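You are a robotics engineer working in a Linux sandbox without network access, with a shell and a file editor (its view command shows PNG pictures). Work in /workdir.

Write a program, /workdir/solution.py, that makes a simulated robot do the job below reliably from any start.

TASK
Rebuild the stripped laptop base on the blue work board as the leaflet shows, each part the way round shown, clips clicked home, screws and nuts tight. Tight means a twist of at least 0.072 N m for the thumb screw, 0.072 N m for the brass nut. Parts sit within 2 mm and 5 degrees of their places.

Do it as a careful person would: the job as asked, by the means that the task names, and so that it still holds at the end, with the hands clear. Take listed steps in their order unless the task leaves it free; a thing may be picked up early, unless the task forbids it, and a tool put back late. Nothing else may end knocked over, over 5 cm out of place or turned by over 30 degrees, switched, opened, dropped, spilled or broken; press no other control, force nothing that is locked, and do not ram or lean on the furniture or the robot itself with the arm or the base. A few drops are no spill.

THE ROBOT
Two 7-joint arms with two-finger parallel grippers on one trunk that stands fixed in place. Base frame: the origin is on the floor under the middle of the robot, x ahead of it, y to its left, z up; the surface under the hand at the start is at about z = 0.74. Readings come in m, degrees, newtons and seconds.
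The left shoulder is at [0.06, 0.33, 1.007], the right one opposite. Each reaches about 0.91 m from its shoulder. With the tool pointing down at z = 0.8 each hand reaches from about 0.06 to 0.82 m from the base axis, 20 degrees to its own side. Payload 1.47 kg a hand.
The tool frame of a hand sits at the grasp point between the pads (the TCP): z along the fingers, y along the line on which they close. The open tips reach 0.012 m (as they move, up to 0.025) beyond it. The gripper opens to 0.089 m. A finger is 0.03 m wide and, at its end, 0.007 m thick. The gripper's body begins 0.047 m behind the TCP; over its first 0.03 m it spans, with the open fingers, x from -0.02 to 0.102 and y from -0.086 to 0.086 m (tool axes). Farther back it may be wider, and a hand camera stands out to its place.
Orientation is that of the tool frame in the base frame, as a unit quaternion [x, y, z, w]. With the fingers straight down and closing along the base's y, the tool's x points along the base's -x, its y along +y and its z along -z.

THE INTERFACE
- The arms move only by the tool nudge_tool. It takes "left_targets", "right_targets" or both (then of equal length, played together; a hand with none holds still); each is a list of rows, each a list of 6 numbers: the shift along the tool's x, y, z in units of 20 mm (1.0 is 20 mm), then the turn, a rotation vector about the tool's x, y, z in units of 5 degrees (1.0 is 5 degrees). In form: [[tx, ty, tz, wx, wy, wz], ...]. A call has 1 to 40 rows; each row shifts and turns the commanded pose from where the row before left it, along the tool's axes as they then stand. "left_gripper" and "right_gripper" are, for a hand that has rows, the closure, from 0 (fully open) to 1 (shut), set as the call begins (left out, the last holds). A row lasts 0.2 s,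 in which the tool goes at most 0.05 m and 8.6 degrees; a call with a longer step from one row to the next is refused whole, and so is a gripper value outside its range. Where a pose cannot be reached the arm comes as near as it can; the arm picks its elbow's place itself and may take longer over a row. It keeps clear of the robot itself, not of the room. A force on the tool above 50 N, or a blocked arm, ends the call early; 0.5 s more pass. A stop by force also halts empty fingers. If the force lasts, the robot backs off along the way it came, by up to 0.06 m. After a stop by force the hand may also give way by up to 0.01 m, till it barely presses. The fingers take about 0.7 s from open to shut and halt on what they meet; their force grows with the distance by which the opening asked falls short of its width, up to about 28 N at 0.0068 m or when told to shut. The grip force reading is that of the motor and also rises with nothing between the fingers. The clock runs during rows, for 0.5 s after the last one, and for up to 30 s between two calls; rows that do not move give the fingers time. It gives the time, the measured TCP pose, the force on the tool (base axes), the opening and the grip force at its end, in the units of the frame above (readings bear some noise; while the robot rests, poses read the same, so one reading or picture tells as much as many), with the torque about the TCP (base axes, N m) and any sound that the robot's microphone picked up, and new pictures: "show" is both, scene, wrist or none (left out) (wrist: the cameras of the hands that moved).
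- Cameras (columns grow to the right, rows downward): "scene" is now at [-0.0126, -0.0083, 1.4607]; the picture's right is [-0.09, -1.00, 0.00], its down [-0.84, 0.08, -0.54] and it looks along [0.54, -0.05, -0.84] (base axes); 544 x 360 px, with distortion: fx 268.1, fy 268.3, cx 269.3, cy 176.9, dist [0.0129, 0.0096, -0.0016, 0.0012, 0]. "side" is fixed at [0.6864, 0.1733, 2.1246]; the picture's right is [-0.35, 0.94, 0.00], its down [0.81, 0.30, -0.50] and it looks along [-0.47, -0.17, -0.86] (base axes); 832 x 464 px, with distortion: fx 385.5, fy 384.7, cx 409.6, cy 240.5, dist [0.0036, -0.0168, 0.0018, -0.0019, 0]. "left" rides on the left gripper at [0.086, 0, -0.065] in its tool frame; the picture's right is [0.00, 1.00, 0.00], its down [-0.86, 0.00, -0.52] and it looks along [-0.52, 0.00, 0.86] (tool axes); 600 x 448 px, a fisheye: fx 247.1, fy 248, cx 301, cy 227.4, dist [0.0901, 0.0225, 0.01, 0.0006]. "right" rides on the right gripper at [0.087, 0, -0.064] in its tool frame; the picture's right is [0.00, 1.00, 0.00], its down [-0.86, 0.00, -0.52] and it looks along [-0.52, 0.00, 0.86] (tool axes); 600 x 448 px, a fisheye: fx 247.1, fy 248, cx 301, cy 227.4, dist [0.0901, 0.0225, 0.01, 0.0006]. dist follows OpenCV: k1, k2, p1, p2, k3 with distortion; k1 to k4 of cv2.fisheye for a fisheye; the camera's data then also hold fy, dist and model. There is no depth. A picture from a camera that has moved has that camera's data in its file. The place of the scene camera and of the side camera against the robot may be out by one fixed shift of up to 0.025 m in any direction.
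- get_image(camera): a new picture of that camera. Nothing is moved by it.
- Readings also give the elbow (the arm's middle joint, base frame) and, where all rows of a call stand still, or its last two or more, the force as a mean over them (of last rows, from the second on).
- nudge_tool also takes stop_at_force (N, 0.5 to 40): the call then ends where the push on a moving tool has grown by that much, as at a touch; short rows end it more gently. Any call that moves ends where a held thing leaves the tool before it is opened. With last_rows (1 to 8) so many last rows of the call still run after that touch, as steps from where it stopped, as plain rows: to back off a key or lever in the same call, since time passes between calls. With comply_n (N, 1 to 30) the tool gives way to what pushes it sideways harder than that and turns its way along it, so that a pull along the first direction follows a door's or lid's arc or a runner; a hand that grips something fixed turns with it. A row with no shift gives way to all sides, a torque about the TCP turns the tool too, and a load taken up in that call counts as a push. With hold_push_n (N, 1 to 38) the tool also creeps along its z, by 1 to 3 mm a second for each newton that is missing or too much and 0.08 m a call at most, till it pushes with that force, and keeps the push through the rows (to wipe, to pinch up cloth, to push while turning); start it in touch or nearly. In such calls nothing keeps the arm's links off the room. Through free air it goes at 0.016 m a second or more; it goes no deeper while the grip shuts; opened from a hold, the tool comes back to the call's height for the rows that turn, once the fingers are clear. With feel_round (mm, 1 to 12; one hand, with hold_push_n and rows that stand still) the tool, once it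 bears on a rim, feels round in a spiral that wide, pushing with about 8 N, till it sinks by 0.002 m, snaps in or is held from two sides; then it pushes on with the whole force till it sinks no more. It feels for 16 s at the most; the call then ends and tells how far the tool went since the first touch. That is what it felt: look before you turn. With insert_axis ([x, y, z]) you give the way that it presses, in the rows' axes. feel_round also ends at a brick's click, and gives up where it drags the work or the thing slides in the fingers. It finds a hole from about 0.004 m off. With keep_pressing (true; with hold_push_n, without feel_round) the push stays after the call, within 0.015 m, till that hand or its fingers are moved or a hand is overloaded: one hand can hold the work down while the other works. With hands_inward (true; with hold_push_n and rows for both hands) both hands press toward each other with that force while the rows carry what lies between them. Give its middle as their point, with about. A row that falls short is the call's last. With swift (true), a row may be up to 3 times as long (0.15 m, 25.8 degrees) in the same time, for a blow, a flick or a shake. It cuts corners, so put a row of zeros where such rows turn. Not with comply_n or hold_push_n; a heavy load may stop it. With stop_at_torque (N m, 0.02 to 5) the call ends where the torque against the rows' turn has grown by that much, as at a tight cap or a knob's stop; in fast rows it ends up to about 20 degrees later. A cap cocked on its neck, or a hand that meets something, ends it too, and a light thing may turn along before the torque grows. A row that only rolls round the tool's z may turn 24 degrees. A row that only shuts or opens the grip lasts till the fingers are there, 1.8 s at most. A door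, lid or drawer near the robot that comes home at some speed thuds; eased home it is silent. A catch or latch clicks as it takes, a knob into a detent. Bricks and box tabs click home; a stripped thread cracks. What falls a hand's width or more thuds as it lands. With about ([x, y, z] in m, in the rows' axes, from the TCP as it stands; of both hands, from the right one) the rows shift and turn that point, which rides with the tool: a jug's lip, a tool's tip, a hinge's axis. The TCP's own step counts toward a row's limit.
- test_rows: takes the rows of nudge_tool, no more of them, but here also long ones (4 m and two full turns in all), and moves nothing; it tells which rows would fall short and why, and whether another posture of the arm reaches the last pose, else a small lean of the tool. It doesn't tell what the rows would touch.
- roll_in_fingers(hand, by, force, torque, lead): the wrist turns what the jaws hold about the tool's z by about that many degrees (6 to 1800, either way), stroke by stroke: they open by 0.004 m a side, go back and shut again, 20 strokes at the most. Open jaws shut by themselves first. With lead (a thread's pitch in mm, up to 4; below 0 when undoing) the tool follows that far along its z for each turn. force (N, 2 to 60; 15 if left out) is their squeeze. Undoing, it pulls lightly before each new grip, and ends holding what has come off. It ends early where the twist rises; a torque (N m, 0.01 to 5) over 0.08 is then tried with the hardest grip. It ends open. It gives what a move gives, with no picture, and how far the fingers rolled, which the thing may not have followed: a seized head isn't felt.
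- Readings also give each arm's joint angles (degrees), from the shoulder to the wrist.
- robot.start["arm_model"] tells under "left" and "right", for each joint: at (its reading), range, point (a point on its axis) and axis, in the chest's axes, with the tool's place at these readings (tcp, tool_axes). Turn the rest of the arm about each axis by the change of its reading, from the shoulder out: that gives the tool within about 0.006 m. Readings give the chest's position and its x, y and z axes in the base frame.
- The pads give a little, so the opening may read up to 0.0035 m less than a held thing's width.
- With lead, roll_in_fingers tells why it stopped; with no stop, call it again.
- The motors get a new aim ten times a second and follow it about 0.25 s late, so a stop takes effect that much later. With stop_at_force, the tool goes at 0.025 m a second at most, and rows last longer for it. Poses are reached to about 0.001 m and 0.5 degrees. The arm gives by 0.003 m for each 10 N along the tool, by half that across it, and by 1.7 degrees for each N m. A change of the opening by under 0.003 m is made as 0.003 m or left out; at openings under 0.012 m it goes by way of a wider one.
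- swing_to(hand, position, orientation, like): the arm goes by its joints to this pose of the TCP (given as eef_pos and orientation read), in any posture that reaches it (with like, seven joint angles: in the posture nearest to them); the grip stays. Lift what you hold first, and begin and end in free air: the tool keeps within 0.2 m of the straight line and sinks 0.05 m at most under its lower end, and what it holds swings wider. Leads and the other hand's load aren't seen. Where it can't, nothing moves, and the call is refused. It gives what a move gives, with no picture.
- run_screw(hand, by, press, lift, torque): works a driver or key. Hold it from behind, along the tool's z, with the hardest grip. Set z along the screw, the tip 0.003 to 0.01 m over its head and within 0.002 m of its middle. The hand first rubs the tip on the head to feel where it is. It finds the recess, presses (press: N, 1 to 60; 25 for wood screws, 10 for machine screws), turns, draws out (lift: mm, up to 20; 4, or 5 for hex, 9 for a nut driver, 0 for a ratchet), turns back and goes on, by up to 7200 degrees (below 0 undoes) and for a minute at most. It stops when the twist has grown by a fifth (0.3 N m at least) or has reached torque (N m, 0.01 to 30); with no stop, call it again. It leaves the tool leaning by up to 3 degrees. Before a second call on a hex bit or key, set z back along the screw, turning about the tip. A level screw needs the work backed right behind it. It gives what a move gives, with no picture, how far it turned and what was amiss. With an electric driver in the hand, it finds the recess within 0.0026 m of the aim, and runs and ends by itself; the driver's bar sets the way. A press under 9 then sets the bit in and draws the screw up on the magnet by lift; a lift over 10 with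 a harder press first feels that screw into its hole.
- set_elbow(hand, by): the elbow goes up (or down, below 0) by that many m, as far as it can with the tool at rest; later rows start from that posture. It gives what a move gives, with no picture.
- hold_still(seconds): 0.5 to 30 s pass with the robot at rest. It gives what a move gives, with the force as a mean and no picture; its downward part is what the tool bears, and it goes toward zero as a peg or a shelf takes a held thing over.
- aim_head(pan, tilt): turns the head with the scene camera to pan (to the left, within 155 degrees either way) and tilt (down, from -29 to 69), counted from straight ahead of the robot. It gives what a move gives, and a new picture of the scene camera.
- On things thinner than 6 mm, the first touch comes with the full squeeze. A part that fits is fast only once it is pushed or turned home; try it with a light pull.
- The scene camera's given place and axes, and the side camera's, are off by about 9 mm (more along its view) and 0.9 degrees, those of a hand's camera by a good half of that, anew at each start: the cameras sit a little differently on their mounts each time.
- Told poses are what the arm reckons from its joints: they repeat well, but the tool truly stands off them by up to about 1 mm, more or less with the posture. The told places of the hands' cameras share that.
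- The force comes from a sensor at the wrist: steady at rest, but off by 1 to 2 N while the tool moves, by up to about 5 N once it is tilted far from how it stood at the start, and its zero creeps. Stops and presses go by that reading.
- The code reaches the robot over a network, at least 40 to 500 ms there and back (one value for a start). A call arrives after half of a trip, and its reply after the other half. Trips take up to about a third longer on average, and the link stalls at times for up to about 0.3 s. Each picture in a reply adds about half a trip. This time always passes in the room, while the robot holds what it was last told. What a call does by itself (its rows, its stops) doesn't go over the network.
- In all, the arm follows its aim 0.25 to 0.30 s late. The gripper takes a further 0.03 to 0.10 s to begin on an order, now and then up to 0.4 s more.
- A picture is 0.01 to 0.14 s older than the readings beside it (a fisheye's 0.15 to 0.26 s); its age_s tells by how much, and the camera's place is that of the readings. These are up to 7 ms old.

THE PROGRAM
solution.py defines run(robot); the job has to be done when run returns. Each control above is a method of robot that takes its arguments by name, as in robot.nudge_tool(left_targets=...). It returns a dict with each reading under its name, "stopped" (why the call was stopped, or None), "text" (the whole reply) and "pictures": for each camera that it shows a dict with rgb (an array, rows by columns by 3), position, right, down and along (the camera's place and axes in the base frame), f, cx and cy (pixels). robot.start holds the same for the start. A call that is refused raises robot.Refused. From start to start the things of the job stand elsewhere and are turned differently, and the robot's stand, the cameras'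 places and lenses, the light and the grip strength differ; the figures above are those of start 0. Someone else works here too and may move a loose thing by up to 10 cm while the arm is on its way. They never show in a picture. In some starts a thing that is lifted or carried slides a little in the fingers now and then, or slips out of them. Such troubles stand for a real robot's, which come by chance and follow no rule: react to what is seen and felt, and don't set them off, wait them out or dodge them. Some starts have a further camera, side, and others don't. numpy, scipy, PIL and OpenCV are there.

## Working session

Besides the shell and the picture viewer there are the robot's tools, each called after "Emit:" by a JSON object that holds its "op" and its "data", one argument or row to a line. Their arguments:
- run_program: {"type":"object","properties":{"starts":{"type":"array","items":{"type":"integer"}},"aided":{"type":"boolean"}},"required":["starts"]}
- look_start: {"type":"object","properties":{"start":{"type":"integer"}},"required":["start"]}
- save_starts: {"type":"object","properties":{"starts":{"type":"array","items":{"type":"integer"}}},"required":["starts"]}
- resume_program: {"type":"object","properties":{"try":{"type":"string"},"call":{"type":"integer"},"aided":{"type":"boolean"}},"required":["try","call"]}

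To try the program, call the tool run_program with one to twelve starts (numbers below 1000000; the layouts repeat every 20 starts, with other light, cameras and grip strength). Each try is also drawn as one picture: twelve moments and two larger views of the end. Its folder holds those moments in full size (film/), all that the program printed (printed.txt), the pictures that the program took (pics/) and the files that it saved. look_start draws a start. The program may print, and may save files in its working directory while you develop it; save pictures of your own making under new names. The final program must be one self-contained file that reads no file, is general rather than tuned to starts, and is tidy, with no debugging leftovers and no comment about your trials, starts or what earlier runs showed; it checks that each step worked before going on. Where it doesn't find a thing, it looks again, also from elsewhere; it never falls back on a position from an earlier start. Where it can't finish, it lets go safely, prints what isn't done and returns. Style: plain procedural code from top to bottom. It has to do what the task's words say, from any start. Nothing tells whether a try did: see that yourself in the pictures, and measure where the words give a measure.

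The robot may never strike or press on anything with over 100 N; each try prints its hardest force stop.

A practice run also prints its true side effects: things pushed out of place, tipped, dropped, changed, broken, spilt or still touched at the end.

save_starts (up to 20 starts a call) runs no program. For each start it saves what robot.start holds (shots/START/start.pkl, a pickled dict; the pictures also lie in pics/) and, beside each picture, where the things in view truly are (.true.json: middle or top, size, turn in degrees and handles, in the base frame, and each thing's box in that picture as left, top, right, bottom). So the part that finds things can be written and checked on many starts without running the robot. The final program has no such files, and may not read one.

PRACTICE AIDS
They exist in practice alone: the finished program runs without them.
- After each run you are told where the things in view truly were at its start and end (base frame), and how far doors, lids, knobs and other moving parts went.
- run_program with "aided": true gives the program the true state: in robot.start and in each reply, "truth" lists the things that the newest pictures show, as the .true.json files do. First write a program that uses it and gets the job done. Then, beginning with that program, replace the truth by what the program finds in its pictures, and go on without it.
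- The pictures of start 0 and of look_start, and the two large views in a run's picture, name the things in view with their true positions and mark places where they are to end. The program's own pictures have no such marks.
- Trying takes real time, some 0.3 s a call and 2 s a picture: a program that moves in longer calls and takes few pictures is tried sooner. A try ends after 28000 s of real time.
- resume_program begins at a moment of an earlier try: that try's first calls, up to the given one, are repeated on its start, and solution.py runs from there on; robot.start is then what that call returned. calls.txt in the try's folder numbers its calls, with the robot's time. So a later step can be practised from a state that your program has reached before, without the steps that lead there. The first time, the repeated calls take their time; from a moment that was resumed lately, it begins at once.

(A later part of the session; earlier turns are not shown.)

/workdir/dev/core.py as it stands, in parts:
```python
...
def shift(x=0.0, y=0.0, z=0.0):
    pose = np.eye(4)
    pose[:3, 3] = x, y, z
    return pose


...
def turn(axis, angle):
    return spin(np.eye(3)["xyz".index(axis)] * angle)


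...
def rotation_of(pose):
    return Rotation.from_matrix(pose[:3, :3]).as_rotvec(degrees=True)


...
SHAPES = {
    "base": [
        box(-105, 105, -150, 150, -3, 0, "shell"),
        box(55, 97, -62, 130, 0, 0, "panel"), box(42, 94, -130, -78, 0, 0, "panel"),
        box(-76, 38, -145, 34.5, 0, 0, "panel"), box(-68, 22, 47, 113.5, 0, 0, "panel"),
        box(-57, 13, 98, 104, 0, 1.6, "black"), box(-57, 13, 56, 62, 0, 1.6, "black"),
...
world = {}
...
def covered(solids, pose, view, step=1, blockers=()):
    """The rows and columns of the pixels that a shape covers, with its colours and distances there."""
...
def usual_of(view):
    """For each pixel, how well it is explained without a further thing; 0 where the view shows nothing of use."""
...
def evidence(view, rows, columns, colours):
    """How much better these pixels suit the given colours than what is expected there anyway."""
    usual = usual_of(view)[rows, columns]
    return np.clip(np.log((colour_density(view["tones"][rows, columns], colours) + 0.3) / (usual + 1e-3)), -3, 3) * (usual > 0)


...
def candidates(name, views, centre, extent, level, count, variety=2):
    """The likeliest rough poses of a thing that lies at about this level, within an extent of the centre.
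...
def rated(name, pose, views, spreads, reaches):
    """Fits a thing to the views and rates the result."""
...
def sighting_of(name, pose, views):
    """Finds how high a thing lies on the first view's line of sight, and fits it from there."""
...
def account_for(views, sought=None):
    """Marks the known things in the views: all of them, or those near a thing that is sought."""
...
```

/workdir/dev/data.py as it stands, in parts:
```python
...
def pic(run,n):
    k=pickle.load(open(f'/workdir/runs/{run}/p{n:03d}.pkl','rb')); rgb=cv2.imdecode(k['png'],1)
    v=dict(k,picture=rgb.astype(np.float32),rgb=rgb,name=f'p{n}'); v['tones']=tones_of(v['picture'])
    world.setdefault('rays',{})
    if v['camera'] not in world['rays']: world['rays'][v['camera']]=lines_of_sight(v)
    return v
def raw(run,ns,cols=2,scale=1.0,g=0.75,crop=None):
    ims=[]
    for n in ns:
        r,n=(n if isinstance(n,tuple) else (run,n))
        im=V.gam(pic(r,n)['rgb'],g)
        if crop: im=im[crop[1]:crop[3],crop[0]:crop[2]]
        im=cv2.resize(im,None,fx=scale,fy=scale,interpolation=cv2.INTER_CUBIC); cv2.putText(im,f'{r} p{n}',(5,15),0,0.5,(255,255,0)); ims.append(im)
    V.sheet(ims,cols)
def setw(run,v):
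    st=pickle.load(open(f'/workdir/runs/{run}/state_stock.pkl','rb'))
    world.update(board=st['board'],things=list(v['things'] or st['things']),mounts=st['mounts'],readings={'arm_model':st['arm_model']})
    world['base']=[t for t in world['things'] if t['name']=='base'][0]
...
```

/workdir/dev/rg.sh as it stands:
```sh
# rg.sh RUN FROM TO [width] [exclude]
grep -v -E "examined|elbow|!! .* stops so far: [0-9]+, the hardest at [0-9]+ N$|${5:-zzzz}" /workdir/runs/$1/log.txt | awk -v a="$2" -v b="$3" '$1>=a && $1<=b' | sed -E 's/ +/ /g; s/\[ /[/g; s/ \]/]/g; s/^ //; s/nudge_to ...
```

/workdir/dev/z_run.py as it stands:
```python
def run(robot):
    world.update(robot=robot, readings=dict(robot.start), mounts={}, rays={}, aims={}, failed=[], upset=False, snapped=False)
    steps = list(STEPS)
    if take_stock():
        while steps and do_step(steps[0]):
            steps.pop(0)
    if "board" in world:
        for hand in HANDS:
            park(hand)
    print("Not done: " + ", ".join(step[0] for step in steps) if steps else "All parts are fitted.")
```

```bash
cd /workdir/dev; cat > t.py <<'EOF'
from data import *
core.note=lambda *a:None
r='015_start128'; v=pic(r,63); setw(r,v); world['upset']=True
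t=[x for x in world['things'] if x['name']=='switch card'][0]
account_for([v],t)
print(t['pose'][:3,3],t.get('fallen'), [ (x['name'],x['centre'],x.get('tilt')) for x in (v['truth']['things'] if isinstance(v['truth'],dict) else v['truth']) if 'switch' in x['name']])
for p in candidates('switch card',[v],t['pose'][:2,3],(45,45),754.5,3):
    s=sighting_of('switch card',p,[v]); print(p[:3,3],rotation_of(p),s['rating'],s['agreement'],s['pose'][:3,3],rotation_of(s['pose']))
p=shift(564,162,757.5)@turn('z',-10)
s=rated('switch card',p,[v],[3,3,3,8,8,8],(9,5,3,1.5)); print(s['rating'],s['agreement'],s['pose'][:3,3],rotation_of(s['pose']))
rows,cols,cl,_=covered(SHAPES['switch card'],s['pose'],v)
e=evidence(v,rows,cols,cl)
for c in np.unique(cl): print(c,(cl==c).sum(),e[cl==c].mean(),np.median(v['tones'][rows,cols][cl==c],0),np.median(usual_of(v)[rows,cols][cl==c]))
EOF
python t.py
```

```text
Traceback (most recent call last):
  File "/workdir/dev/t.py", line 3, in <module>
    r='015_start128'; v=pic(r,63); setw(r,v); world['upset']=True
                                   ~~~~^^^^^
  File "/workdir/dev/data.py", line 55, in setw
    st=pickle.load(open(f'/workdir/runs/{run}/state_stock.pkl','rb'))
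                   ~~~~^^^^^^^^^^^^^^^^^^^^^^^^^^^^^^^^^^^^^^^^^^^^^
FileNotFoundError: [Errno 2] No such file or directory: '/workdir/runs/015_start128/state_stock.pkl'
```

```bash
cd /workdir/dev; for d in ../runs/015_start*; do cp ../runs/014_start${d##*start}/state_stock.pkl $d/; done; python t.py
```

```text
[569.14 124.   755.08] True [('orange switch card', [0.564, 0.162, 0.762], 39)]
0.16871645777090594 0.3067874829306016 [561.55 161.53 758.45] [  0.32  -6.97 -12.1 ]
1 86 -2.341432 [-0.51 -0.88  0.2 ] 15.005678
6 256 -1.4091705 [-0.04  0.03  0.01] 48.865646
12 1036 -1.3724203 [-0.14  0.04  0.02] 75.22608
17 1555 -0.43981278 [-0.19 -0.93  0.22] 15.571238
```

```bash
cd /workdir/dev; sh rg.sh 015_start132 113 460 110 " in hand| host |UNWIND|OOR" | head -90
```

```text
113 p034 190.9 DROPPED screw [-17.61 -32.73 43.3]
113 p034 190.9 LOST screw [[522.45 36.66 793.8] r[-0.2 0.1 -15.6]] 20.20
124 p039 205.9 found screw [[486.48 105.04 757.04] r[-71.7 68.5 71.1]] 3.19
124 p039 205.9 found screw [[532.87 -71.2 770.58] r[-64.2 73.3 63.4]] 2.91
126 p040 215 plan left move [[-23.44 0.35 11.7] r[126.9 -0.9 126.9]] 18.37 80.49 0.69
128 p041 220 plan left move [[-23.44 0.58 11.7] r[126.6 -1.6 126.6]] 21.37 81.35 0.53
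130 p041 225.9 down 6.52 [-0.32 0.34 -6.52] 21.60 [0.1 0.5 1.1]
133 p042 238.3 plan left hand over [[-23.43 0.81 -10.4] r[1.6 90. -1.6]] 21.36 84.41 0.75
135 p043 243.5 plan left hand over [[-23.42 1.05 -10.4] r[2. 90. -2.]] 18.36 84.37 0.36
139 p043 252.3 drag 0.27 [-28.98 7.76 0.] [0.4 -0.7 2.3]
140 p043 255.1 dragged [-29.33 7.58 -2.21] [0.2 0.5 0.8]
143 p044 262.9 plan left hand over [[-23.42 1.04 -10.4] r[2. 90. -2.]] 18.36 58.63 0.82
145 p045 268.3 plan left hand over [[-23.42 1.27 -10.4] r[2.4 90. -2.4]] 18.35 59.36 0.49
147 p045 273.7 down 11.81 [-0.04 -0.76 -11.81] 18.00 [0. -0.3 0.4]
151 p046 286.2 plan right move [[-22.49 16.49 2.2] r[71. 66.5 66.5]] 23.80 64.72 0.84
153 p047 291.2 plan right hand over [[-23.39 1.75 -10.4] r[3.4 90. -3.4]] 18.34 63.70 0.78
155 p048 302.3 plan right move [[-22.16 16.93 2.2] r[-66.9 72.8 -72.8]] 23.80 66.23 0.62
157 p049 309.3 plan right move [[-22. 17.15 2.2] r[-66.6 73.3 -73.3]] 23.80 64.87 0.79
161 p049 317.9 drag -0.98 [-12. 0. 0.] [-0.5 -0.6 2.9]
162 p049 319.3 dragged [-11.34 2.04 2.3] [0.5 1.9 4.9]
166 p050 331.8 plan left hand over [[-21.36 2.24 -10.4] r[4.7 89.9 -4.7]] 21.30 47.95 0.72
168 p051 336.8 plan left hand over [[-21.34 2.45 -10.4] r[5.1 89.9 -5.1]] 15.79 46.64 0.51
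170 p051 342.6 down 7.66 [0.18 -0.25 -7.66] 16.60 [0.1 0.6 0.3]
173 p052 350.8 plan left hand over [[-23.31 2.91 -10.4] r[5.6 89.9 -5.6]] 18.27 55.04 0.82
175 p053 355.6 plan left hand over [[-21.3 2.88 -10.4] r[6. 89.9 -6.]] 15.77 57.88 0.61
179 p053 364.4 drag 0.52 [-11.59 -3.11 0.] [0.4 -0.7 2.4]
180 p053 366 dragged [-8.69 -0.69 3.1] [2.1 3.9 8.1]
184 p054 377.1 plan right hand over [[-23.24 3.38 -10.4] r[6.5 89.8 -6.5]] 18.29 66.71 0.81
186 p055 384.5 plan right hand over [[-23.2 3.61 -10.4] r[6.9 89.8 -6.9]] 21.30 67.50 0.47
188 p055 390.7 down 9.30 [-0.17 0.27 -9.3] 21.20 [-0.1 -0.4 1.2]
192 p056 404.7 plan left hand over [[-23.15 3.84 -10.4] r[7.4 89.8 -7.4]] 21.31 70.27 0.75
194 p057 409.5 plan left hand over [[-23.11 4.07 -10.4] r[7.8 89.8 -7.8]] 21.32 71.32 0.38
198 p057 417.8 drag 1.63 [-17.39 4.66 0.] [0.2 0. 2.5]
199 p057 419.8 dragged [-17.32 5.61 -0.7] [-0.4 1.3 2.9]
202 p058 427.1 plan left move [[-20.37 19.05 2.2] r[-64. 77. -77.]] 20.80 41.37 0.80
204 p059 433.7 plan left hand over [[-23.01 4.52 -10.4] r[8.7 89.7 -8.7]] 21.34 59.20 0.70
206 p060 440.4 plan left hand over [[-22.96 4.75 -10.4] r[9.2 89.7 -9.2]] 18.35 58.51 0.57
208 p060 445.6 down 10.37 [0.68 -0.08 -10.37] 18.00 [0.1 0.5 0.9]
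212 p061 460.3 plan right move [[-19.77 19.65 2.2] r[-63. 78.2 -78.2]] 20.80 32.91 0.79
214 p062 464.6 plan right move [[-19.57 19.85 2.2] r[-62.7 78.6 -78.6]] 20.80 32.70 0.80
216 p062 469.8 down 0.86 [0.14 -0.37 -0.86] 20.50 [-0.2 -0.1 1.2]
217 p062 470.8 shut [[0.14 0.27 1.16] r[-0. -0.1 -0.1]] 10.40 [-0.3 0. 0.8] 17.9
221 p063 479 plan right move [[-19.39 20.02 2.2] r[-62.4 79. -79.]] 18.30 52.93 0.81
223 p064 483.9 plan right move [[-19.19 20.21 2.2] r[-62.1 79.4 -79.4]] 18.30 41.49 0.69
227 p064 492.7 drag -1.62 [-10.39 6. 0.] [0.1 0.1 2.4]
228 p064 494.1 dragged [-8.24 5.17 2.6] [1.7 -1.5 6.2]
231 p065 498.6 plan right hand over [[-0. -0. -20.03] r[-0. 0. 90.]] 21.37 47.95 0.49
233 p066 508.2 plan right move [[-0. 23.44 5.7] r[69.3 -69.3 69.3]] 21.37 77.95 0.59
235 p066 514.7 down 4.40 [0.45 0.42 -4.4] 21.60 [-0.1 0.4 0.6]
239 p067 527.9 plan left hand over [[0.23 23.44 -10.4] r[69.7 69. -69.7]] 21.37 78.22 0.69
241 p068 533.7 plan left hand over [[0.47 23.44 -10.4] r[70.1 68.7 -70.1]] 21.37 79.24 0.34
245 p068 543.5 drag 0.82 [-28.98 7.76 0.] [-0.1 1.2 3.8]
246 p068 546.1 dragged [-28.68 8.58 -3.9] [0.7 0.7 0.3]
249 p069 555.1 plan left hand over [[0.68 23.43 -10.4] r[70.5 68.5 -70.5]] 21.37 59.52 0.76
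251 p070 560.7 plan left hand over [[0.92 23.43 -10.4] r[70.9 68.2 -70.9]] 21.36 59.66 0.44
253 p070 567.4 down 10.78 [0.42 0.22 -10.78] 21.20 [0.2 0.4 1.2]
256 p071 576.2 plan left hand over [[1.15 23.42 -10.4] r[71.4 67.9 -71.4]] 18.36 66.79 0.66
258 p072 581.8 plan left hand over [[1.41 23.41 -10.4] r[71.8 67.6 -71.8]] 18.35 68.22 0.46
262 p072 591.5 drag 0.82 [-18. 0. 0.] [0.6 0.1 3.4]
263 p072 593.3 dragged [-18.58 -0.08 -1.4] [0.5 0.3 0.5]
266 p073 602 plan left move [[13.61 22.61 2.2] r[-4.4 -125.2 125.2]] 23.80 51.45 0.74
268 p074 609.8 plan left move [[13.84 22.48 2.2] r[-5. -124.9 124.9]] 23.80 56.99 0.78
270 p074 616.9 down 2.31 [-0.04 0.12 -2.31] 23.80 [0.4 0.4 0.9]
273 p075 627.4 plan left move [[17.05 22.07 2.2] r[-5.6 -124.6 124.6]] 23.80 38.02 0.69
275 p076 634.2 plan left move [[17.27 21.91 2.2] r[-6.2 -124.3 124.3]] 23.80 40.75 0.74
277 p076 640.9 down 1.69 [0.12 0.35 -1.69] 23.80 [0.2 0.4 1.]
278 p076 642.1 shut [[-0.04 -0.46 1.79] r[-0.2 0. 0.]] 10.40 [0.6 0.1 0.5] 18.8
282 p077 651.5 plan left move [[17.51 21.73 2.2] r[-6.9 -124. 124.]] 23.80 46.07 0.69
284 p078 656.6 plan left move [[17.73 21.56 2.2] r[-7.5 -123.7 123.7]] 23.80 46.22 0.77
288 p078 665.5 drag -0.83 [-8.49 8.49 0.] [0.8 -0.4 2.6]
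289 p078 667.1 dragged [-5.86 7.21 3.3] [2.3 -0.8 7.9]
292 p079 672.2 plan left hand over [[3.18 23.27 -10.4] r[75. 65.4 -75.]] 21.27 42.01 0.70
294 p080 679.8 plan left hand over [[3.41 23.23 -10.4] r[75.4 65.1 -75.4]] 21.29 67.44 0.48
296 p080 686.4 down 7.82 [-0.21 -1.22 -7.82] 21.60 [0.5 0.2 0.8]
299 p081 690 plan left hand over [[-21.44 0.27 -10.4] r[0.6 90. -0.6]] 21.37 0.71 0.47
310 p086 705 found screw [[530.88 -66.72 771.3] r[61.7 73.5 -62.7]] 1.88
327 p094 729 found screw [[577.39 208.14 762.74] r[66. 65.6 -71.3]] 1.63
361 p110 775.2 found screw [[476.01 591.18 745.84] r[30.9 86.4 -31.2]] 1.23
361 p110 775.2 found screw [[455.69 587.14 745.83] r[-3. 90.7 2.9]] 0.83
369 p114 786 found screw [[346.91 434.27 753.83] r[-3.4 86.1 3.2]] 4.45
369 p114 786 found screw [[450.14 592.36 746.11] r[68.6 76. -62.5]] 0.54
388 p123 818.7 found screw [[526.56 -66.87 770.83] r[67.8 70.3 -67.8]] 0.79
404 p131 838.3 found screw [[528.77 -68.49 771.67] r[63.4 71.9 -64.]] 1.36
404 p131 838.3 found screw [[441.59 90.14 756.87] r[5.7 91.4 -5.5]] 1.06
412 p135 848.6 found screw [[642.67 -170.4 753.84] r[104.8 36.8 -105.]] 0.53
429 p143 873.8 found screw [[574.07 217.39 761.34] r[-10.3 85.6 10.1]] 1.23
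437 p147 884.5 found screw [[410.23 594.16 746.34] r[73.4 72. -67.9]] 0.59
445 p151 894.6 found screw [[452.06 593.96 745.83] r[68.2 71.5 -66.7]] 2.97
445 p151 894.6 found screw [[671.38 348.65 753.] r[-84.5 56.4 86.4]] 0.58
447 p152 901.2 plan left hand over [[-21.44 -0.14 -10.4] r[-0.3 90. 0.3]] 21.37 2.04 0.68
```

```bash
cd /workdir/dev; sh rg.sh 015_start129 203 400 100 " in hand| host |UNWIND|OOR" | sed -E 's/ \[\[[^]]*\] r\[[^]]*\]\]//' | grep -v " plan " | head -60; echo; sh rg.sh 015_start135 146 400 100 " in hand| host |UNWIND|OOR| plan " | head -60
```

```text
203 p063 332.7 DROPPED memory [-45.38 29.18 23.52]
203 p063 332.7 LOST memory 37.80
209 p065 345 down -0.19 [-1.07 0.21 0.19] 76.80 [0.2 -0.2 0.]
210 p065 346.2 shut 60.80 [0.7 2.4 4.9] 1.8
218 p067 361.8 down -0.15 [-0.23 0.12 0.15] 76.80 [0.4 -0.1 -0.1]
219 p067 362.9 shut 60.10 [1. 0. 1.3] 0.1
229 p070 375.9 down -1.28 [0.5 -0.47 1.28] 76.80 [0.4 0.5 -0.7]
230 p070 376.9 shut 60.10 [0.6 0.5 -0.6] 0
232 p070 379.4 !! left OOR: row 3 (row 3: the arm is stretched; short by 0.006 m and 0 degrees)
241 p074 392.7 found memory 4.67
241 p074 392.7 found memory 1.18
248 p076 411.7 down -0.16 [0.13 0.2 0.16] 76.80 [0. -0.2 -0.1]
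249 p076 413.2 shut 67.50 [-0.5 0.6 2.7] 27.3
253 p077 420.4 laid [-0.12 -0.37 0.16] [0.2 -0.2 -0.1]
261 p079 433 down -0.58 [0.16 0.03 0.58] 38.60 [0.3 -0.2 0.2]
262 p079 434.5 shut 30.00 [-0.3 -2.4 2.4] 27.1
268 p082 442.5 slip 0.23 0.23 [-0.88 -0.11 0.78] [0.03 -0.78 -0.21]
269 p082 446 touch [0.1 -0.2 0.2] [0.03 0.04 -0.02] 30.00
274 p084 450.6 CHECK memory 0.56 2.03 TRUE [-46. -20. 14.] yaw -
276 p084 458.3 pressed 26 [-0.22 1. 0.5] [-0.7 1. 3.6]
277 p084 463.7 !! heard: snap
277 p084 463.7 pressed 38 [-0.42 2.3 -0.3] [-1.2 0.5 3.8]
278 p084 465.5 STATE 15 real 1770
278 p084 465.5 STEP 16 cell
285 p086 479.4 down -0.09 [0.5 0.05 0.09] 28.90 [0. 0.3 -0.7]
287 p086 481.5 shut 19.90 [-0.2 0.4 -0.2] 27.9
291 p087 489.4 DROPPED cell [-74.93 -76.05 22.46]
291 p087 489.4 LOST cell 28.50
299 p090 509.1 down 5.96 [-0.79 -0.19 -5.96] 28.90 [0.4 0. 0.4]
308 p092 538.2 drag 0.96 [-4.66 17.39 0.] [0. 0.5 3.3]
309 p092 540.2 dragged [-3.03 17.21 1.29] [0.4 -2.7 6.2]
316 p094 562 down 3.25 [0.1 -0.93 -3.25] 28.90 [0. -0.1 0.8]
325 p096 586.5 drag 0.72 [4.66 -17.39 0.] [0.3 0.1 1.7]
326 p096 588.5 dragged [4.39 -15.92 1.4] [0.1 2.6 4.1]
333 p098 609.7 down 5.72 [-0.57 0.48 -5.72] 28.90 [-0.2 0.3 0.2]
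346 p102 647.8 drag 0.38 [-4.66 17.39 0.] [1.1 0.2 2.1]
347 p102 649.6 dragged [-3.6 15.46 1.3] [0.4 -2.6 6.8]
354 p104 669.7 down 3.38 [0.37 0.2 -3.38] 28.90 [0.2 0.5 0.8]
363 p106 691.4 drag 0.09 [0. 12. 0.] [0.4 -0.3 3.2]
364 p106 692.9 dragged [1.11 11.04 1.4] [0.2 -1.5 3.6]
371 p108 712.9 down 3.69 [0.26 -0.47 -3.69] 28.90 [-0.5 0.1 0.7]
380 p110 735.7 drag 0.44 [0. 12. 0.] [0.3 1.2 2.6]
381 p110 737.1 dragged [1.16 10.67 1.69] [-0.3 -2.3 5.6]
388 p112 757.8 down 3.60 [0.52 -0.68 -3.6] 28.90 [-0.1 -0.2 0.2]
397 p114 780.9 drag 0.62 [4.66 -17.39 0.] [0.4 1.2 1.2]
398 p114 780.9 TIME LIMIT

146 p045 288.9 DROPPED jack [36.14 188.25 14.26]
146 p045 288.9 LOST jack [[625.72 208.4 765.76] r[0.1 -0. 0.5]] 22.20
162 p052 355.1 down 0.62 [0.73 -0.2 -0.62] 22.20 [0.2 -0.9 0.1]
163 p052 356.6 shut [[-0.85 0.5 0.44] r[-0. 0.1 0.1]] 21.80 [0.4 -2. -0.2] 28.1
183 p059 427.6 drag -2.82 [4.66 -17.39 0.] [0.4 -0.4 3.1]
184 p059 430 dragged [4.98 -16.21 2.48] [-0.6 2.2 4.3]
204 p067 512.5 down 14.54 [-0.3 0.26 -14.54] 22.20 [-1. 0.1 1.4]
221 p073 565.5 drag -4.38 [0. 18. 0.] [0.3 -0.6 -0.2]
222 p073 567.9 dragged [0.91 14.89 -1.09] [0.3 -3.3 5.4]
242 p080 641.5 down 9.12 [-0.28 0.55 -9.12] 22.60 [0.2 -0.3 0.6]
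251 p084 653.9 found jack [[624.41 267.97 747.44] r[-0.2 -0. 43.7]] 4.77
251 p084 653.9 found jack [[626.5 152.99 769.85] r[121.5 -130.7 5.4]] 1.87
257 p086 679.1 down -0.80 [-0.08 0.31 0.8] 25.70 [0.2 -0.6 -0.4]
258 p086 680.6 shut [[0.08 -0.16 -0.7] r[0.2 0.2 0.]] 16.00 [0.3 -0.6 -0.8] 22.9
262 p087 687.3 DROPPED jack [-13.41 138.65 21.06]
262 p087 687.3 LOST jack [[576.45 158.52 772.45] r[0.3 -0.3 0.3]] 24.20
268 p089 701.4 down 0.18 [0.2 0.16 -0.18] 21.80 [0.4 -0.5 -0.4]
269 p089 702.8 shut [[-0.24 -0.06 0.28] r[-0.2 -0. 0.1]] 16.00 [0. -1. 0.] 23.9
275 p092 710.9 slip 0.17 0.17 [-0.05 -0.04 0.08] [0.01 1.19 0.03]
276 p092 714.8 touch [[-0.04 0.25 3.92] r[0. 0.3 0.1]] [0. -0.4 -0.3] [0.04 0. 0.] 16.00
277 p092 717.4 !! the left tool went since the first touch: [-0.0003, 0.0003, -0.0008] | heard: snap
277 p092 717.4 felt [[-0.26 0.25 0.16] r[0. -0. 0.1]] [-0.3 -0.6 0.5]
278 p092 719.1 eased [[-0.19 0.25 0.17] r[0. -0.1 0.1]] [-0.5 -0.5 1.9]
283 p094 725.6 CHECK jack [[0.56 0.36 0.3] r[0.7 -2.3 -1.2]] 0.63 2.24 TRUE [36. 138. 7.] yaw -90 ti
283 p094 725.6 STATE 6 real 2224
283 p094 725.6 STEP 1 speaker
299 p102 760.2 found speaker [[378.64 281.96 758.4] r[2.3 96.3 0.7]] 1.67
333 p118 856.3 found speaker [[379.07 293.83 757.38] r[6.1 105.2 2.7]] 1.82
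341 p122 879.7 found speaker [[725.94 331.77 757.03] r[126.5 -3.3 -126.1]] 0.72
364 p133 944.1 moved? 0.24
377 p138 979 down 0.31 [0.06 -0.34 -0.31] 25.00 [0.4 -0.4 -0.7]
378 p138 980.4 shut [[0.05 0.04 0.01] r[0.1 0. 0.]] 16.00 [0.3 -0.4 -0.6] 24.5
382 p139 988.1 DROPPED speaker [-89.17 150. 19.51]
382 p139 988.1 LOST speaker [[501.24 169.48 770.2] r[0.1 0.1 -179.9]] 24.20
384 p139 992.5 TIME LIMIT
```

```bash
cd /workdir/dev; python -c "
from data import *
r='015_start129'; q='015_start135'
raw(r,[64,88,96,(q,46),(q,47),(q,140),('015_start134',21),('015_start132',40),('015_start132',81)],cols=3,scale=0.9,crop=(80,0,520,330))"
```

```text
Traceback (most recent call last):
  File "<string>", line 4, in <module>
    raw(r,[64,88,96,(q,46),(q,47),(q,140),('015_start134',21),('015_start132',40),('015_start132',81)],cols=3,scale=0.9,crop=(80,0,520,330))
    ~~~^^^^^^^^^^^^^^^^^^^^^^^^^^^^^^^^^^^^^^^^^^^^^^^^^^^^^^^^^^^^^^^^^^^^^^^^^^^^^^^^^^^^^^^^^^^^^^^^^^^^^^^^^^^^^^^^^^^^^^^^^^^^^^^^^^^^^
  File "/workdir/dev/data.py", line 50, in raw
    im=V.gam(pic(r,n)['rgb'],g)
             ~~~^^^^^
  File "/workdir/dev/data.py", line 41, in pic
    k=pickle.load(open(f'/workdir/runs/{run}/p{n:03d}.pkl','rb')); rgb=cv2.imdecode(k['png'],1)
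                  ~~~~^^^^^^^^^^^^^^^^^^^^^^^^^^^^^^^^^^^^^^^^^^
FileNotFoundError: [Errno 2] No such file or directory: '/workdir/runs/015_start135/p140.pkl'
```

View /tmp/a.png

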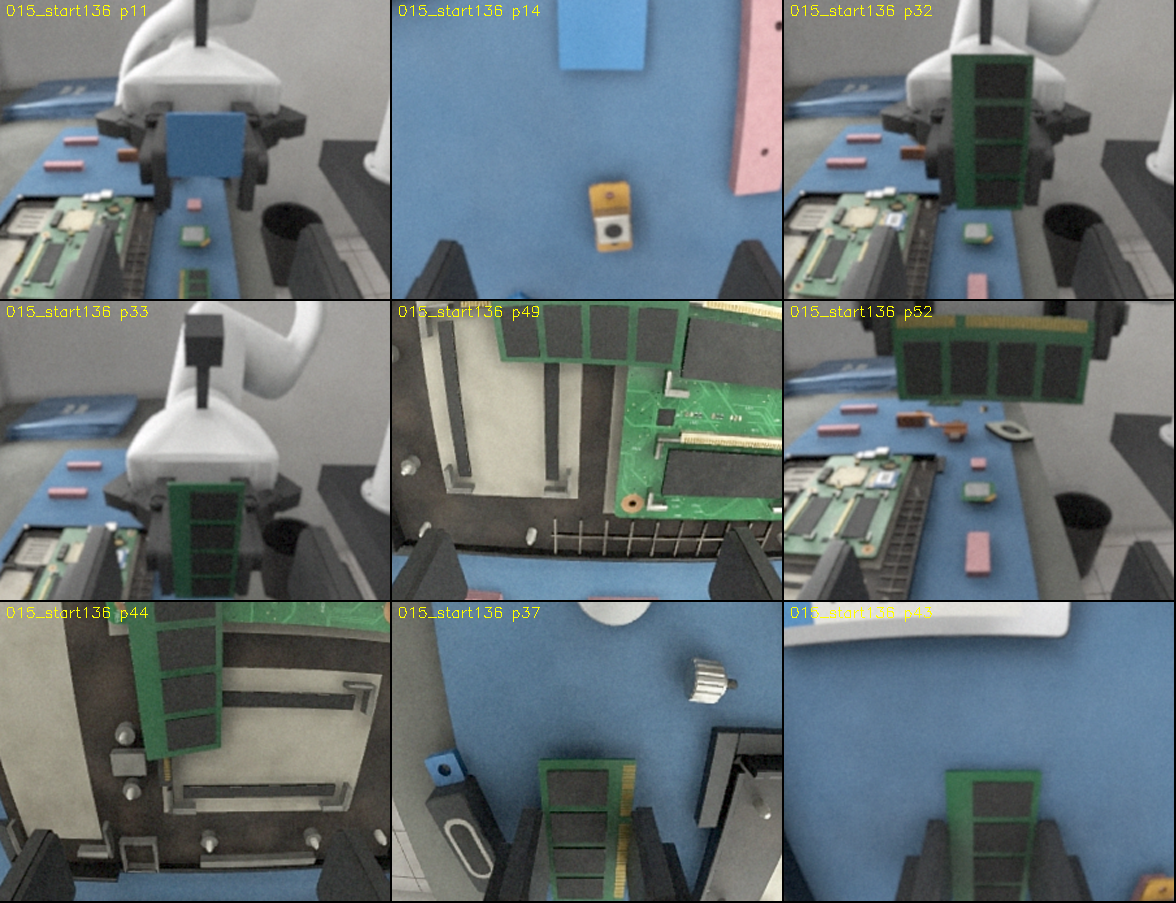

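```bash
cd /workdir/dev; wc -l p*.py z_run.py e_run.py devhead.py; cat mk.sh build.sh; cat p1_geom.py
```

```text
    95 p1_geom.py
   222 p2_models.py
    33 p2b_colour.py
    31 p2c_tones.py
   152 p3_fit.py
   203 p4_robot.py
   362 p5_look.py
    33 p6_calib.py
   259 p7_plan.py
   238 p8_about.py
   522 p9_handle.py
    10 z_run.py
    26 e_run.py
   121 devhead.py
  2307 total
cd /workdir/dev; cat p1_geom.py p2_models.py p2b_colour.py p2c_tones.py p3_fit.py $(ls p[4-9]*.py 2>/dev/null) > core.py
cd /workdir/dev; sh mk.sh; cat core.py devhead.py $1 > ../solution.py; python -c "import ast;ast.parse(open('../solution.py').read())"; python -m pyflakes ../solution.py 2>/dev/null
"""Rebuilds the stripped laptop base, part by part, in the order of the leaflet."""
import itertools
import math
import re

import cv2
import numpy as np
from scipy.optimize import least_squares
from scipy.spatial.transform import Rotation

# Lengths are in mm and angles in degrees; metres appear only in the talk with the robot.
# A pose is a 4 x 4 matrix. A part's own frame has its origin under the part's middle and
# the axes that the laptop base has when the part is fitted: x to the back, y to the left.


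# ---------------------------------------------------------------- poses and cameras

def shift(x=0.0, y=0.0, z=0.0):
    pose = np.eye(4)
    pose[:3, 3] = x, y, z
    return pose


def spin(vector):
    pose = np.eye(4)
    pose[:3, :3] = Rotation.from_rotvec(vector, degrees=True).as_matrix()
    return pose


def turn(axis, angle):
    return spin(np.eye(3)["xyz".index(axis)] * angle)


def inverse(pose):
    return np.linalg.inv(pose)


def carry(pose, points):
    return np.asarray(points, float) @ pose[:3, :3].T + pose[:3, 3]


def unit(vectors):
    return vectors / (np.linalg.norm(vectors, axis=-1, keepdims=True) + 1e-12)


def rotation_of(pose):
    return Rotation.from_matrix(pose[:3, :3]).as_rotvec(degrees=True)


def yaw_of(pose):
    return math.degrees(math.atan2(pose[1, 0] - pose[0, 1], pose[0, 0] + pose[1, 1]))


def tilt_of(pose):
    return math.degrees(math.acos(np.clip(pose[2, 2], -1, 1)))


def close(first, second, distance, angle):
    off = inverse(first) @ second
    return np.linalg.norm(off[:3, 3]) <= distance and np.linalg.norm(rotation_of(off)) <= angle


def frame(origin, z, x):
    """A pose with its z along a direction and its x as near as can be to another."""
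    pose = shift(*origin)
    y = unit(np.cross(z, x))
    pose[:3, :3] = np.array([np.cross(y, unit(z)), y, unit(z)]).T
    return pose


def wrap(angle, period=360.0):
    return (angle + period / 2) % period - period / 2


def project(view, points):
    """Pixels at which a view shows points that are given in the robot's frame."""
    q = (np.asarray(points, float) - view["pose"][:3, 3]) @ view["pose"][:3, :3]
    k = view["dist"]
    if view["model"] == "fisheye":
        radius = np.hypot(q[..., 0], q[..., 1]) + 1e-9
        angle = np.arctan2(radius, q[..., 2])
        a2 = angle * angle
        scale = angle * (1 + a2 * (k[0] + a2 * (k[1] + a2 * (k[2] + a2 * k[3])))) / radius
    else:
        depth = np.maximum(q[..., 2], 1e-3)
        r2 = np.minimum((q[..., 0] ** 2 + q[..., 1] ** 2) / depth ** 2, 4.0)
        scale = (1 + r2 * (k[0] + r2 * k[1])) / depth
    return np.stack([q[..., 0] * scale * view["f"] + view["cx"], q[..., 1] * scale * view["fy"] + view["cy"]], -1)


def sample(image, pixels):
    pixels = pixels.astype(np.float32)
    return cv2.remap(image, pixels[..., 0], pixels[..., 1], cv2.INTER_LINEAR, borderMode=cv2.BORDER_REPLICATE)
```

```bash
cd /workdir/dev; cat p2_models.py
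```

```text
# ---------------------------------------------------------------- shapes of the things

def prism(ring, z0, z1, top, side=None, place=np.eye(4)):
    """A convex solid: an anticlockwise outline raised from z0 to z1. With z0 == z1 it is a print."""
    ring = np.array(ring, float)
    count = len(ring)
    along = unit(np.roll(ring, -1, 0) - ring)
    normals = np.r_[np.c_[along[:, 1], -along[:, 0], np.zeros(count)], [[0, 0, 1], [0, 0, -1]]]
    printed = z0 == z1
    upper = carry(place, np.c_[ring, np.full(count, z1 + 0.02 * printed)])
    lower = carry(place, np.c_[ring, np.full(count, z0)])
    normals = normals @ place[:3, :3].T
    edges = []
    for i in range(count):
        j = (i + 1) % count
        edges.append((upper[i], upper[j], normals[-2], normals[-2] if printed else normals[i], True))
        if not printed:
            edges.append((lower[i], lower[j], normals[-1], normals[i], True))
            edges.append((lower[j], upper[j], normals[i], normals[j], normals[i] @ normals[j] < 0.6))
    corners = np.r_[upper, lower]
    middle = (corners.min(0) + corners.max(0)) / 2
    return {"normals": normals, "limits": np.sum(normals * np.r_[upper, upper[:1], lower[:1]], 1),
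            "colours": [side or top] * count + [top, side or top], "edges": edges, "corners": corners,
            "middle": middle, "radius": np.linalg.norm(corners - middle, axis=1).max(), "printed": printed}


def arc(x, y, radius, first, last, count):
    angles = np.radians(np.linspace(first, last, count))
    return list(zip(x + radius * np.cos(angles), y + radius * np.sin(angles)))


def box(x0, x1, y0, y1, z0, z1, top, side=None, corner=0.0):
    ring = [(x1, y1), (x0, y1), (x0, y0), (x1, y0)]
    if corner:
        inset = [(x1 - corner, y1 - corner), (x0 + corner, y1 - corner), (x0 + corner, y0 + corner), (x1 - corner, y0 + corner)]
        ring = [p for i, (x, y) in enumerate(inset) for p in arc(x, y, corner, 90 * i, 90 * i + 90, 4)]
    return prism(ring, z0, z1, top, side)


def disc(x, y, radius, z0, z1, top, side=None, place=np.eye(4)):
    count = 24 if radius > 3 else 12
    return prism(arc(x, y, radius * (1 + 3.3 / count ** 2), 0, 360 - 360 / count, count), z0, z1, top, side, place)


def holes(places, radius, top):
    """The mouths of holes that go through a plate."""
    return [disc(x, side * y, radius, z, z, "hole", place=turn("x", 90 - 90 * side)) for x, y in places for side, z in ((1, top), (-1, 0))]


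def oval(half_length, radius, z, colour):
    return prism(arc(0, half_length - radius, radius, 0, 180, 9) + arc(0, radius - half_length, radius, 180, 360, 9), z, z, colour)


def pipe(points, z, radius, colour):
    solids = []
    for (x0, y0), (x1, y1) in zip(points, points[1:]):
        place = shift(x0, y0, z) @ turn("z", math.degrees(math.atan2(y1 - y0, x1 - x0))) @ turn("y", 90)
        solids.append(disc(0, 0, radius, -0.4, math.hypot(x1 - x0, y1 - y0) + 0.4, colour, place=place))
    return solids


def guides(x0, x1, y0, y1, z0, z1, leg, colour):
    """Four angles round the corners of a rectangle."""
    solids = []
    for x, inward_x in ((x0, 1), (x1, -1)):
        for y, inward_y in ((y0, 1), (y1, -1)):
            for length_x, length_y in ((leg, 0), (0, leg)):
                solids.append(box(*sorted([x - 2 * inward_x, x + length_x * inward_x]),
                                  *sorted([y - 2 * inward_y, y + length_y * inward_y]), z0, z1, colour))
    return solids


SHAPES = {
    "base": [
        box(-105, 105, -150, 150, -3, 0, "shell"),
        box(55, 97, -62, 130, 0, 0, "panel"), box(42, 94, -130, -78, 0, 0, "panel"),
        box(-76, 38, -145, 34.5, 0, 0, "panel"), box(-68, 22, 47, 113.5, 0, 0, "panel"),
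        box(-57, 13, 98, 104, 0, 1.6, "black"), box(-57, 13, 56, 62, 0, 1.6, "black"),
        box(17.5, 20.5, 65, 95, 0, 5.5, "any"), box(28, 42, 80, 90, 0, 4.4, "plastic"),
        box(-55, 5, 141, 145.5, 0, 4.4, "plastic"), box(27, 45.7, 128.2, 149, 0, 4.3, "any"),
        *[disc(x, y, 4, 0, 4.4, "plastic") for x, y in ((35, 98), (35, 72), (1, 128), (-51, 128))],
        *[disc(x, y, 3.4, 0, 7, "plastic") for x, y in ((28, -138), (6, -20), (-46, -20), (-54, -100), (-8, -92))],
        *[disc(x, y, 4.9, 0, 7, "plastic") for x, y in ((28, 22), (-64, -138))],
        *[disc(x, y, 2, 0, 13, "any") for x, y in ((28, 22), (-64, -138))],
        *[disc(-90, y, 2.2, 0, 9, "any") for y in (130, 70, -70, -130)],
        *[box(x - 4.4, x + 4.4, y - 4.4, y + 4.4, 0, 7, "brass", "plastic", 1.5) for x, y in ((28, -66), (-64, 22))],
        *guides(52, 100, -66.5, 134.5, 0, 6.8, 16, "plastic"), *guides(39.7, 96.3, -132.3, -75.7, 0, 5.2, 10, "plastic"),
        *guides(-61.4, 17.4, 52.6, 107.4, 0, 5.5, 10, "plastic"),
        *[box(x0, x1, 147.3, 150, 0, top, "shell") for x0, x1, top in ((-105, -64, 11.4), (-64, 27, 4), (48.5, 105, 11.4))],
        *[box(x0, x1, -150, -147.3, 0, top, "shell") for x0, x1, top in ((-105, -47, 11.4), (-47, 0, 7), (0, 105, 11.4))],
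        box(-105, -102.3, -147.3, 147.3, 0, 4, "shell"),
        box(102.3, 105, -150, -67, 0, 11.4, "shell"), box(95, 105, 140, 150, 0, 14.3, "shell"), box(95, 105, -150, -145, 0, 14.3, "shell"),
        *[box(*sorted([x * x0, x * 113.5]), *sorted([y * y0, y * 158.5]), -3, 3.5, "shell")
          for x in (1, -1) for y in (1, -1) for x0, y0 in ((106, 120.5), (75, 151))]],
    "fan": [
        prism(arc(10, 10, 18, 0, 90, 8) + [(-28, 28), (-28, -28), (28, -28)], 0, 10, "casing", "black"),
        disc(-1, 1, 16.7, 10, 10, "black"),
        box(-39, -28, -8, 8, 0, 3, "cream")],
    "speaker": [
        box(-8, 8, -24, 24, 0, 13, "charcoal", "black", corner=2),
        box(-6, 6, 24, 35, 0, 4.5, "blue"), box(-6, 6, -35, -24, 0, 4.5, "blue"),
        *holes([(0, 29.7), (0, -29.7)], 2.3, 4.5),
        oval(15.4, 5.6, 13.2, "trim"), oval(12.9, 3.9, 13.21, "charcoal")],
    "drive": [
        box(-39, 39, -27, 27, 0, 8, "white", "black", corner=2),
        box(23, 33, -22, 22, 8, 8, "blue"),
        box(35, 39, -13, 13, 8, 8, "gold")],
    "switch card": [
        box(-8, 8, -18, 18, 0, 2, "orange", corner=2),
        box(-7, 7, -7, 7, 2, 9, "steel"),
        disc(0, 0, 4, 9, 9, "black"),
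        *holes([(0, 13), (0, -13)], 1.75, 2)],
    "port card": [
        box(-32, 32, -11, 11, 0, 1.6, "red", corner=2),
        box(3, 17, -3, 11, 1.6, 8.6, "steel"), box(-17, -3, -3, 11, 1.6, 8.6, "steel"),
        *holes([(26, -6), (-26, -6)], 1.8, 1.6)],
    "jack": [
        box(-7, 7, -8, 8, 0, 13, "black"),
        box(-7, 7, 2.2, 8, 13, 13, "orange"),
        box(-5, -1, -7.8, -4.4, 13, 13, "red"),
        disc(0, 6.5, 4.6, 8, 8, "orange", place=turn("z", 180) @ turn("x", 90)),
        disc(0, 6.5, 2.6, 8.01, 8.01, "hole", place=turn("z", 180) @ turn("x", 90))],
    "mainboard": [
        box(-54, 54, -88, 88, 0, 1.6, "green", corner=3),
        *[disc(x, y, 5.2, 1.6, 1.6, "ring") for x, y in ((46, 80), (-46, 80), (46, -8), (-46, -80))],
        box(13, 35, 8, 68, 1.6, 4.6, "bed"), box(-39, -17, 8, 68, 1.6, 4.6, "bed"),
        box(39.8, 43.6, 11, 65, 1.6, 5.1, "cream"), box(-12.4, -8.6, 11, 65, 1.6, 5.1, "cream"),
        box(-10, 30, -54, -14, 1.6, 4.8, "cream"),
        box(-44.5, -23.5, -38, -14, 1.6, 4.6, "bed"),
        disc(-32, -59, 10, 1.6, 3.6, "bed"), box(-38, -26, -61, -57, 3.6, 3.6, "gold"),
        box(35.4, 44, -48.6, -19.6, 1.6, 8.6, "plastic"),
        box(7, 15, -88, -74, 1.6, 7.6, "steel"), box(-10, 5, -88, -74, 1.6, 8.6, "steel"), box(-28, -13, -88, -74, 1.6, 13.6, "steel"),
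        *[disc(10, y, 3, 1.6, 8, "brass") for y in (-6, -62)], *[disc(10, y, 1.4, 8, 13, "steel") for y in (-6, -62)],
        *guides(8.7, 39.3, 3.7, 72.3, 1.6, 6.6, 7, "steel"), *guides(-43.3, -12.7, 3.7, 72.3, 1.6, 6.6, 7, "steel"),
        *guides(-47.8, -20.2, -41.3, -10.7, 1.6, 6.5, 6, "steel")],
    "screw": [
        disc(0, 0, 6.15, -9.6, -1.8, "any", "knurl", turn("x", 180)), disc(0, 0, 3.5, 0, 1.8, "knurl"), disc(0, 0, 1.45, -5.2, 0, "thread")],
    "processor": [
        prism([(17.5, 17.5), (-11.5, 17.5), (-17.5, 11.5), (-17.5, -17.5), (17.5, -17.5)], 0, 1.5, "green"),
        prism([(-6.5, 17.5), (-11.5, 17.5), (-17.5, 11.5), (-17.5, 6.5)], 1.5, 1.5, "gold"),
        box(-11, 12.6, -12.6, 11, 1.5, 2.7, "white", corner=1.5)],
    "heat sink": [
        box(-16.7, 16.7, -19.7, 19.7, 0, 2, "copper", corner=1),
        box(-6, 6, 19.7, 34, 0, 1.6, "steel"), box(-6, 6, -34, -19.7, 0, 1.6, "steel"),
        *holes([(0, 28), (0, -28)], 1.9, 1.6),
        box(51, 100, -52.3, -42, -17, 1.5, "fins"),
        *pipe([(-13, 0), (16, 0), (28, -2.5), (35, -9), (38, -19), (39, -33), (43, -43), (54, -47), (100, -47)], 4.8, 2.9, "copper")],
    "nut": [
        disc(0, 0, 6.25, 1.2, 10, "brass", "dull brass"), disc(0, 0, 6.3, -1.5, -1.15, "brass", "dull brass", turn("x", 180)),
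        disc(0, 0, 4.4, -1.2, 0, "brass", "dull brass", turn("x", 180)),
        *holes([(0, 0)], 1.6, 10)],
    "memory": [
        box(-15, 15, -34, 34, 0, 3, "green"),
        box(11, 15, -31.5, 9, 3, 3, "gold"), box(11, 15, 13, 32, 3, 3, "gold"),
        *[box(-12.4, 6.5, y - 6.5, y + 6.5, 3, 4.2, "black") for y in (-24, -8, 8, 24)]],
    "cell": [disc(0, 0, 10, 0, 3.2, "white", "steel")],
    "radio card": [
        box(-13.5, 13.5, -15, 15, 0, 1.4, "blue"),
        box(9.5, 13.5, -13.5, 13.5, 1.4, 1.4, "any"),
        box(-10, 7, -12, 12, 1.4, 2.9, "white")],
    "battery": [
        box(-24, 24, -100, 100, 0, 18, "black", corner=1),
        box(-18.1, 18.1, -22, 78.3, 18, 18, "white"), box(-18.1, 18.1, 78.3, 92.2, 18, 18, "red"),
        box(-24, -17, -76, -54, 18, 18, "gold")],
    "board": [box(-200, 140, -440, 440, -11, -3, "board", "hole")],
    "pad": [box(-11, 11, -13, 13, 0, 17, "pink")],
    "sticker": [box(-6.5, 6.5, -45, 45, 0, 0.1, "cream")],
    "foam": [
        box(-11, 11, -45, 45, 0, 9, "pink"),
        *holes([(0, 25), (0, -25)], 1.7, 9)],
}


# The ways in which a thing can lie, if there are more than one.
LIES = {
    "speaker": [np.eye(4), turn("y", 25), turn("y", 90)],
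    "jack": [np.eye(4), turn("y", 90), turn("y", -90), turn("x", 90), turn("x", -90), turn("y", 180)],
    "nut": [np.eye(4), turn("y", 90)],
    "screw": [turn("y", 90), turn("x", 180)],
    "heat sink": [np.eye(4), spin([-4, -9, 0]), spin([-7, -16, 0])],
}

# Further ways in which a thing may come to lie once it has slipped from the fingers.
OVERTURNED = turn("x", 180)
FALLEN_LIES = {
    "speaker": [OVERTURNED], "switch card": [OVERTURNED, turn("y", 97)], "port card": [OVERTURNED, turn("x", -90)],
    "processor": [OVERTURNED], "memory": [OVERTURNED], "radio card": [OVERTURNED],
}

ROUND = ("screw", "nut", "cell")
SMALL = ("screw", "nut", "jack", "speaker")

# The turn about its own upright axis after which a thing looks the same again, if less than a full turn.
PERIODS = {"switch card": 180, "foam": 180, "sticker": 180}

# Turns after which a thing looks much the same, so that they have to be tried out.
QUARTERS = [turn("z", angle) for angle in (90, 180, 270)]
LOOKALIKES = {
    "fan": QUARTERS, "processor": QUARTERS, "radio card": QUARTERS, "switch card": [], "cell": [],
    "heat sink": [spin([8, 0, 0]), spin([-8, 0, 0]), spin([0, 8, 0]), spin([0, -8, 0])],
    "speaker": [turn("y", angle) for angle in (25, -25, 90, -90, 180)],
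    "jack": [spin(vector) for vector in Rotation.create_group("O").as_rotvec(degrees=True)],
    "screw": [turn("z", angle) @ turn("y", 90) for angle in range(0, 360, 30)] + [turn("x", 180)],
    "nut": [turn("z", angle) @ turn("y", 90) for angle in range(0, 360, 30)] + [np.eye(4)],
}

# What turns a nut upside down in its place.
UPENDED = shift(0, 0, 10) @ turn("x", 180)


def corners_of(solids, pose=np.eye(4)):
    return carry(pose, np.concatenate([solid["corners"] for solid in solids]))


def middle_of(name, pose):
    return carry(pose, SHAPES[name][0]["middle"])


def solids_of(thing):
    return thing.get("solids") or SHAPES[thing["name"]]
```

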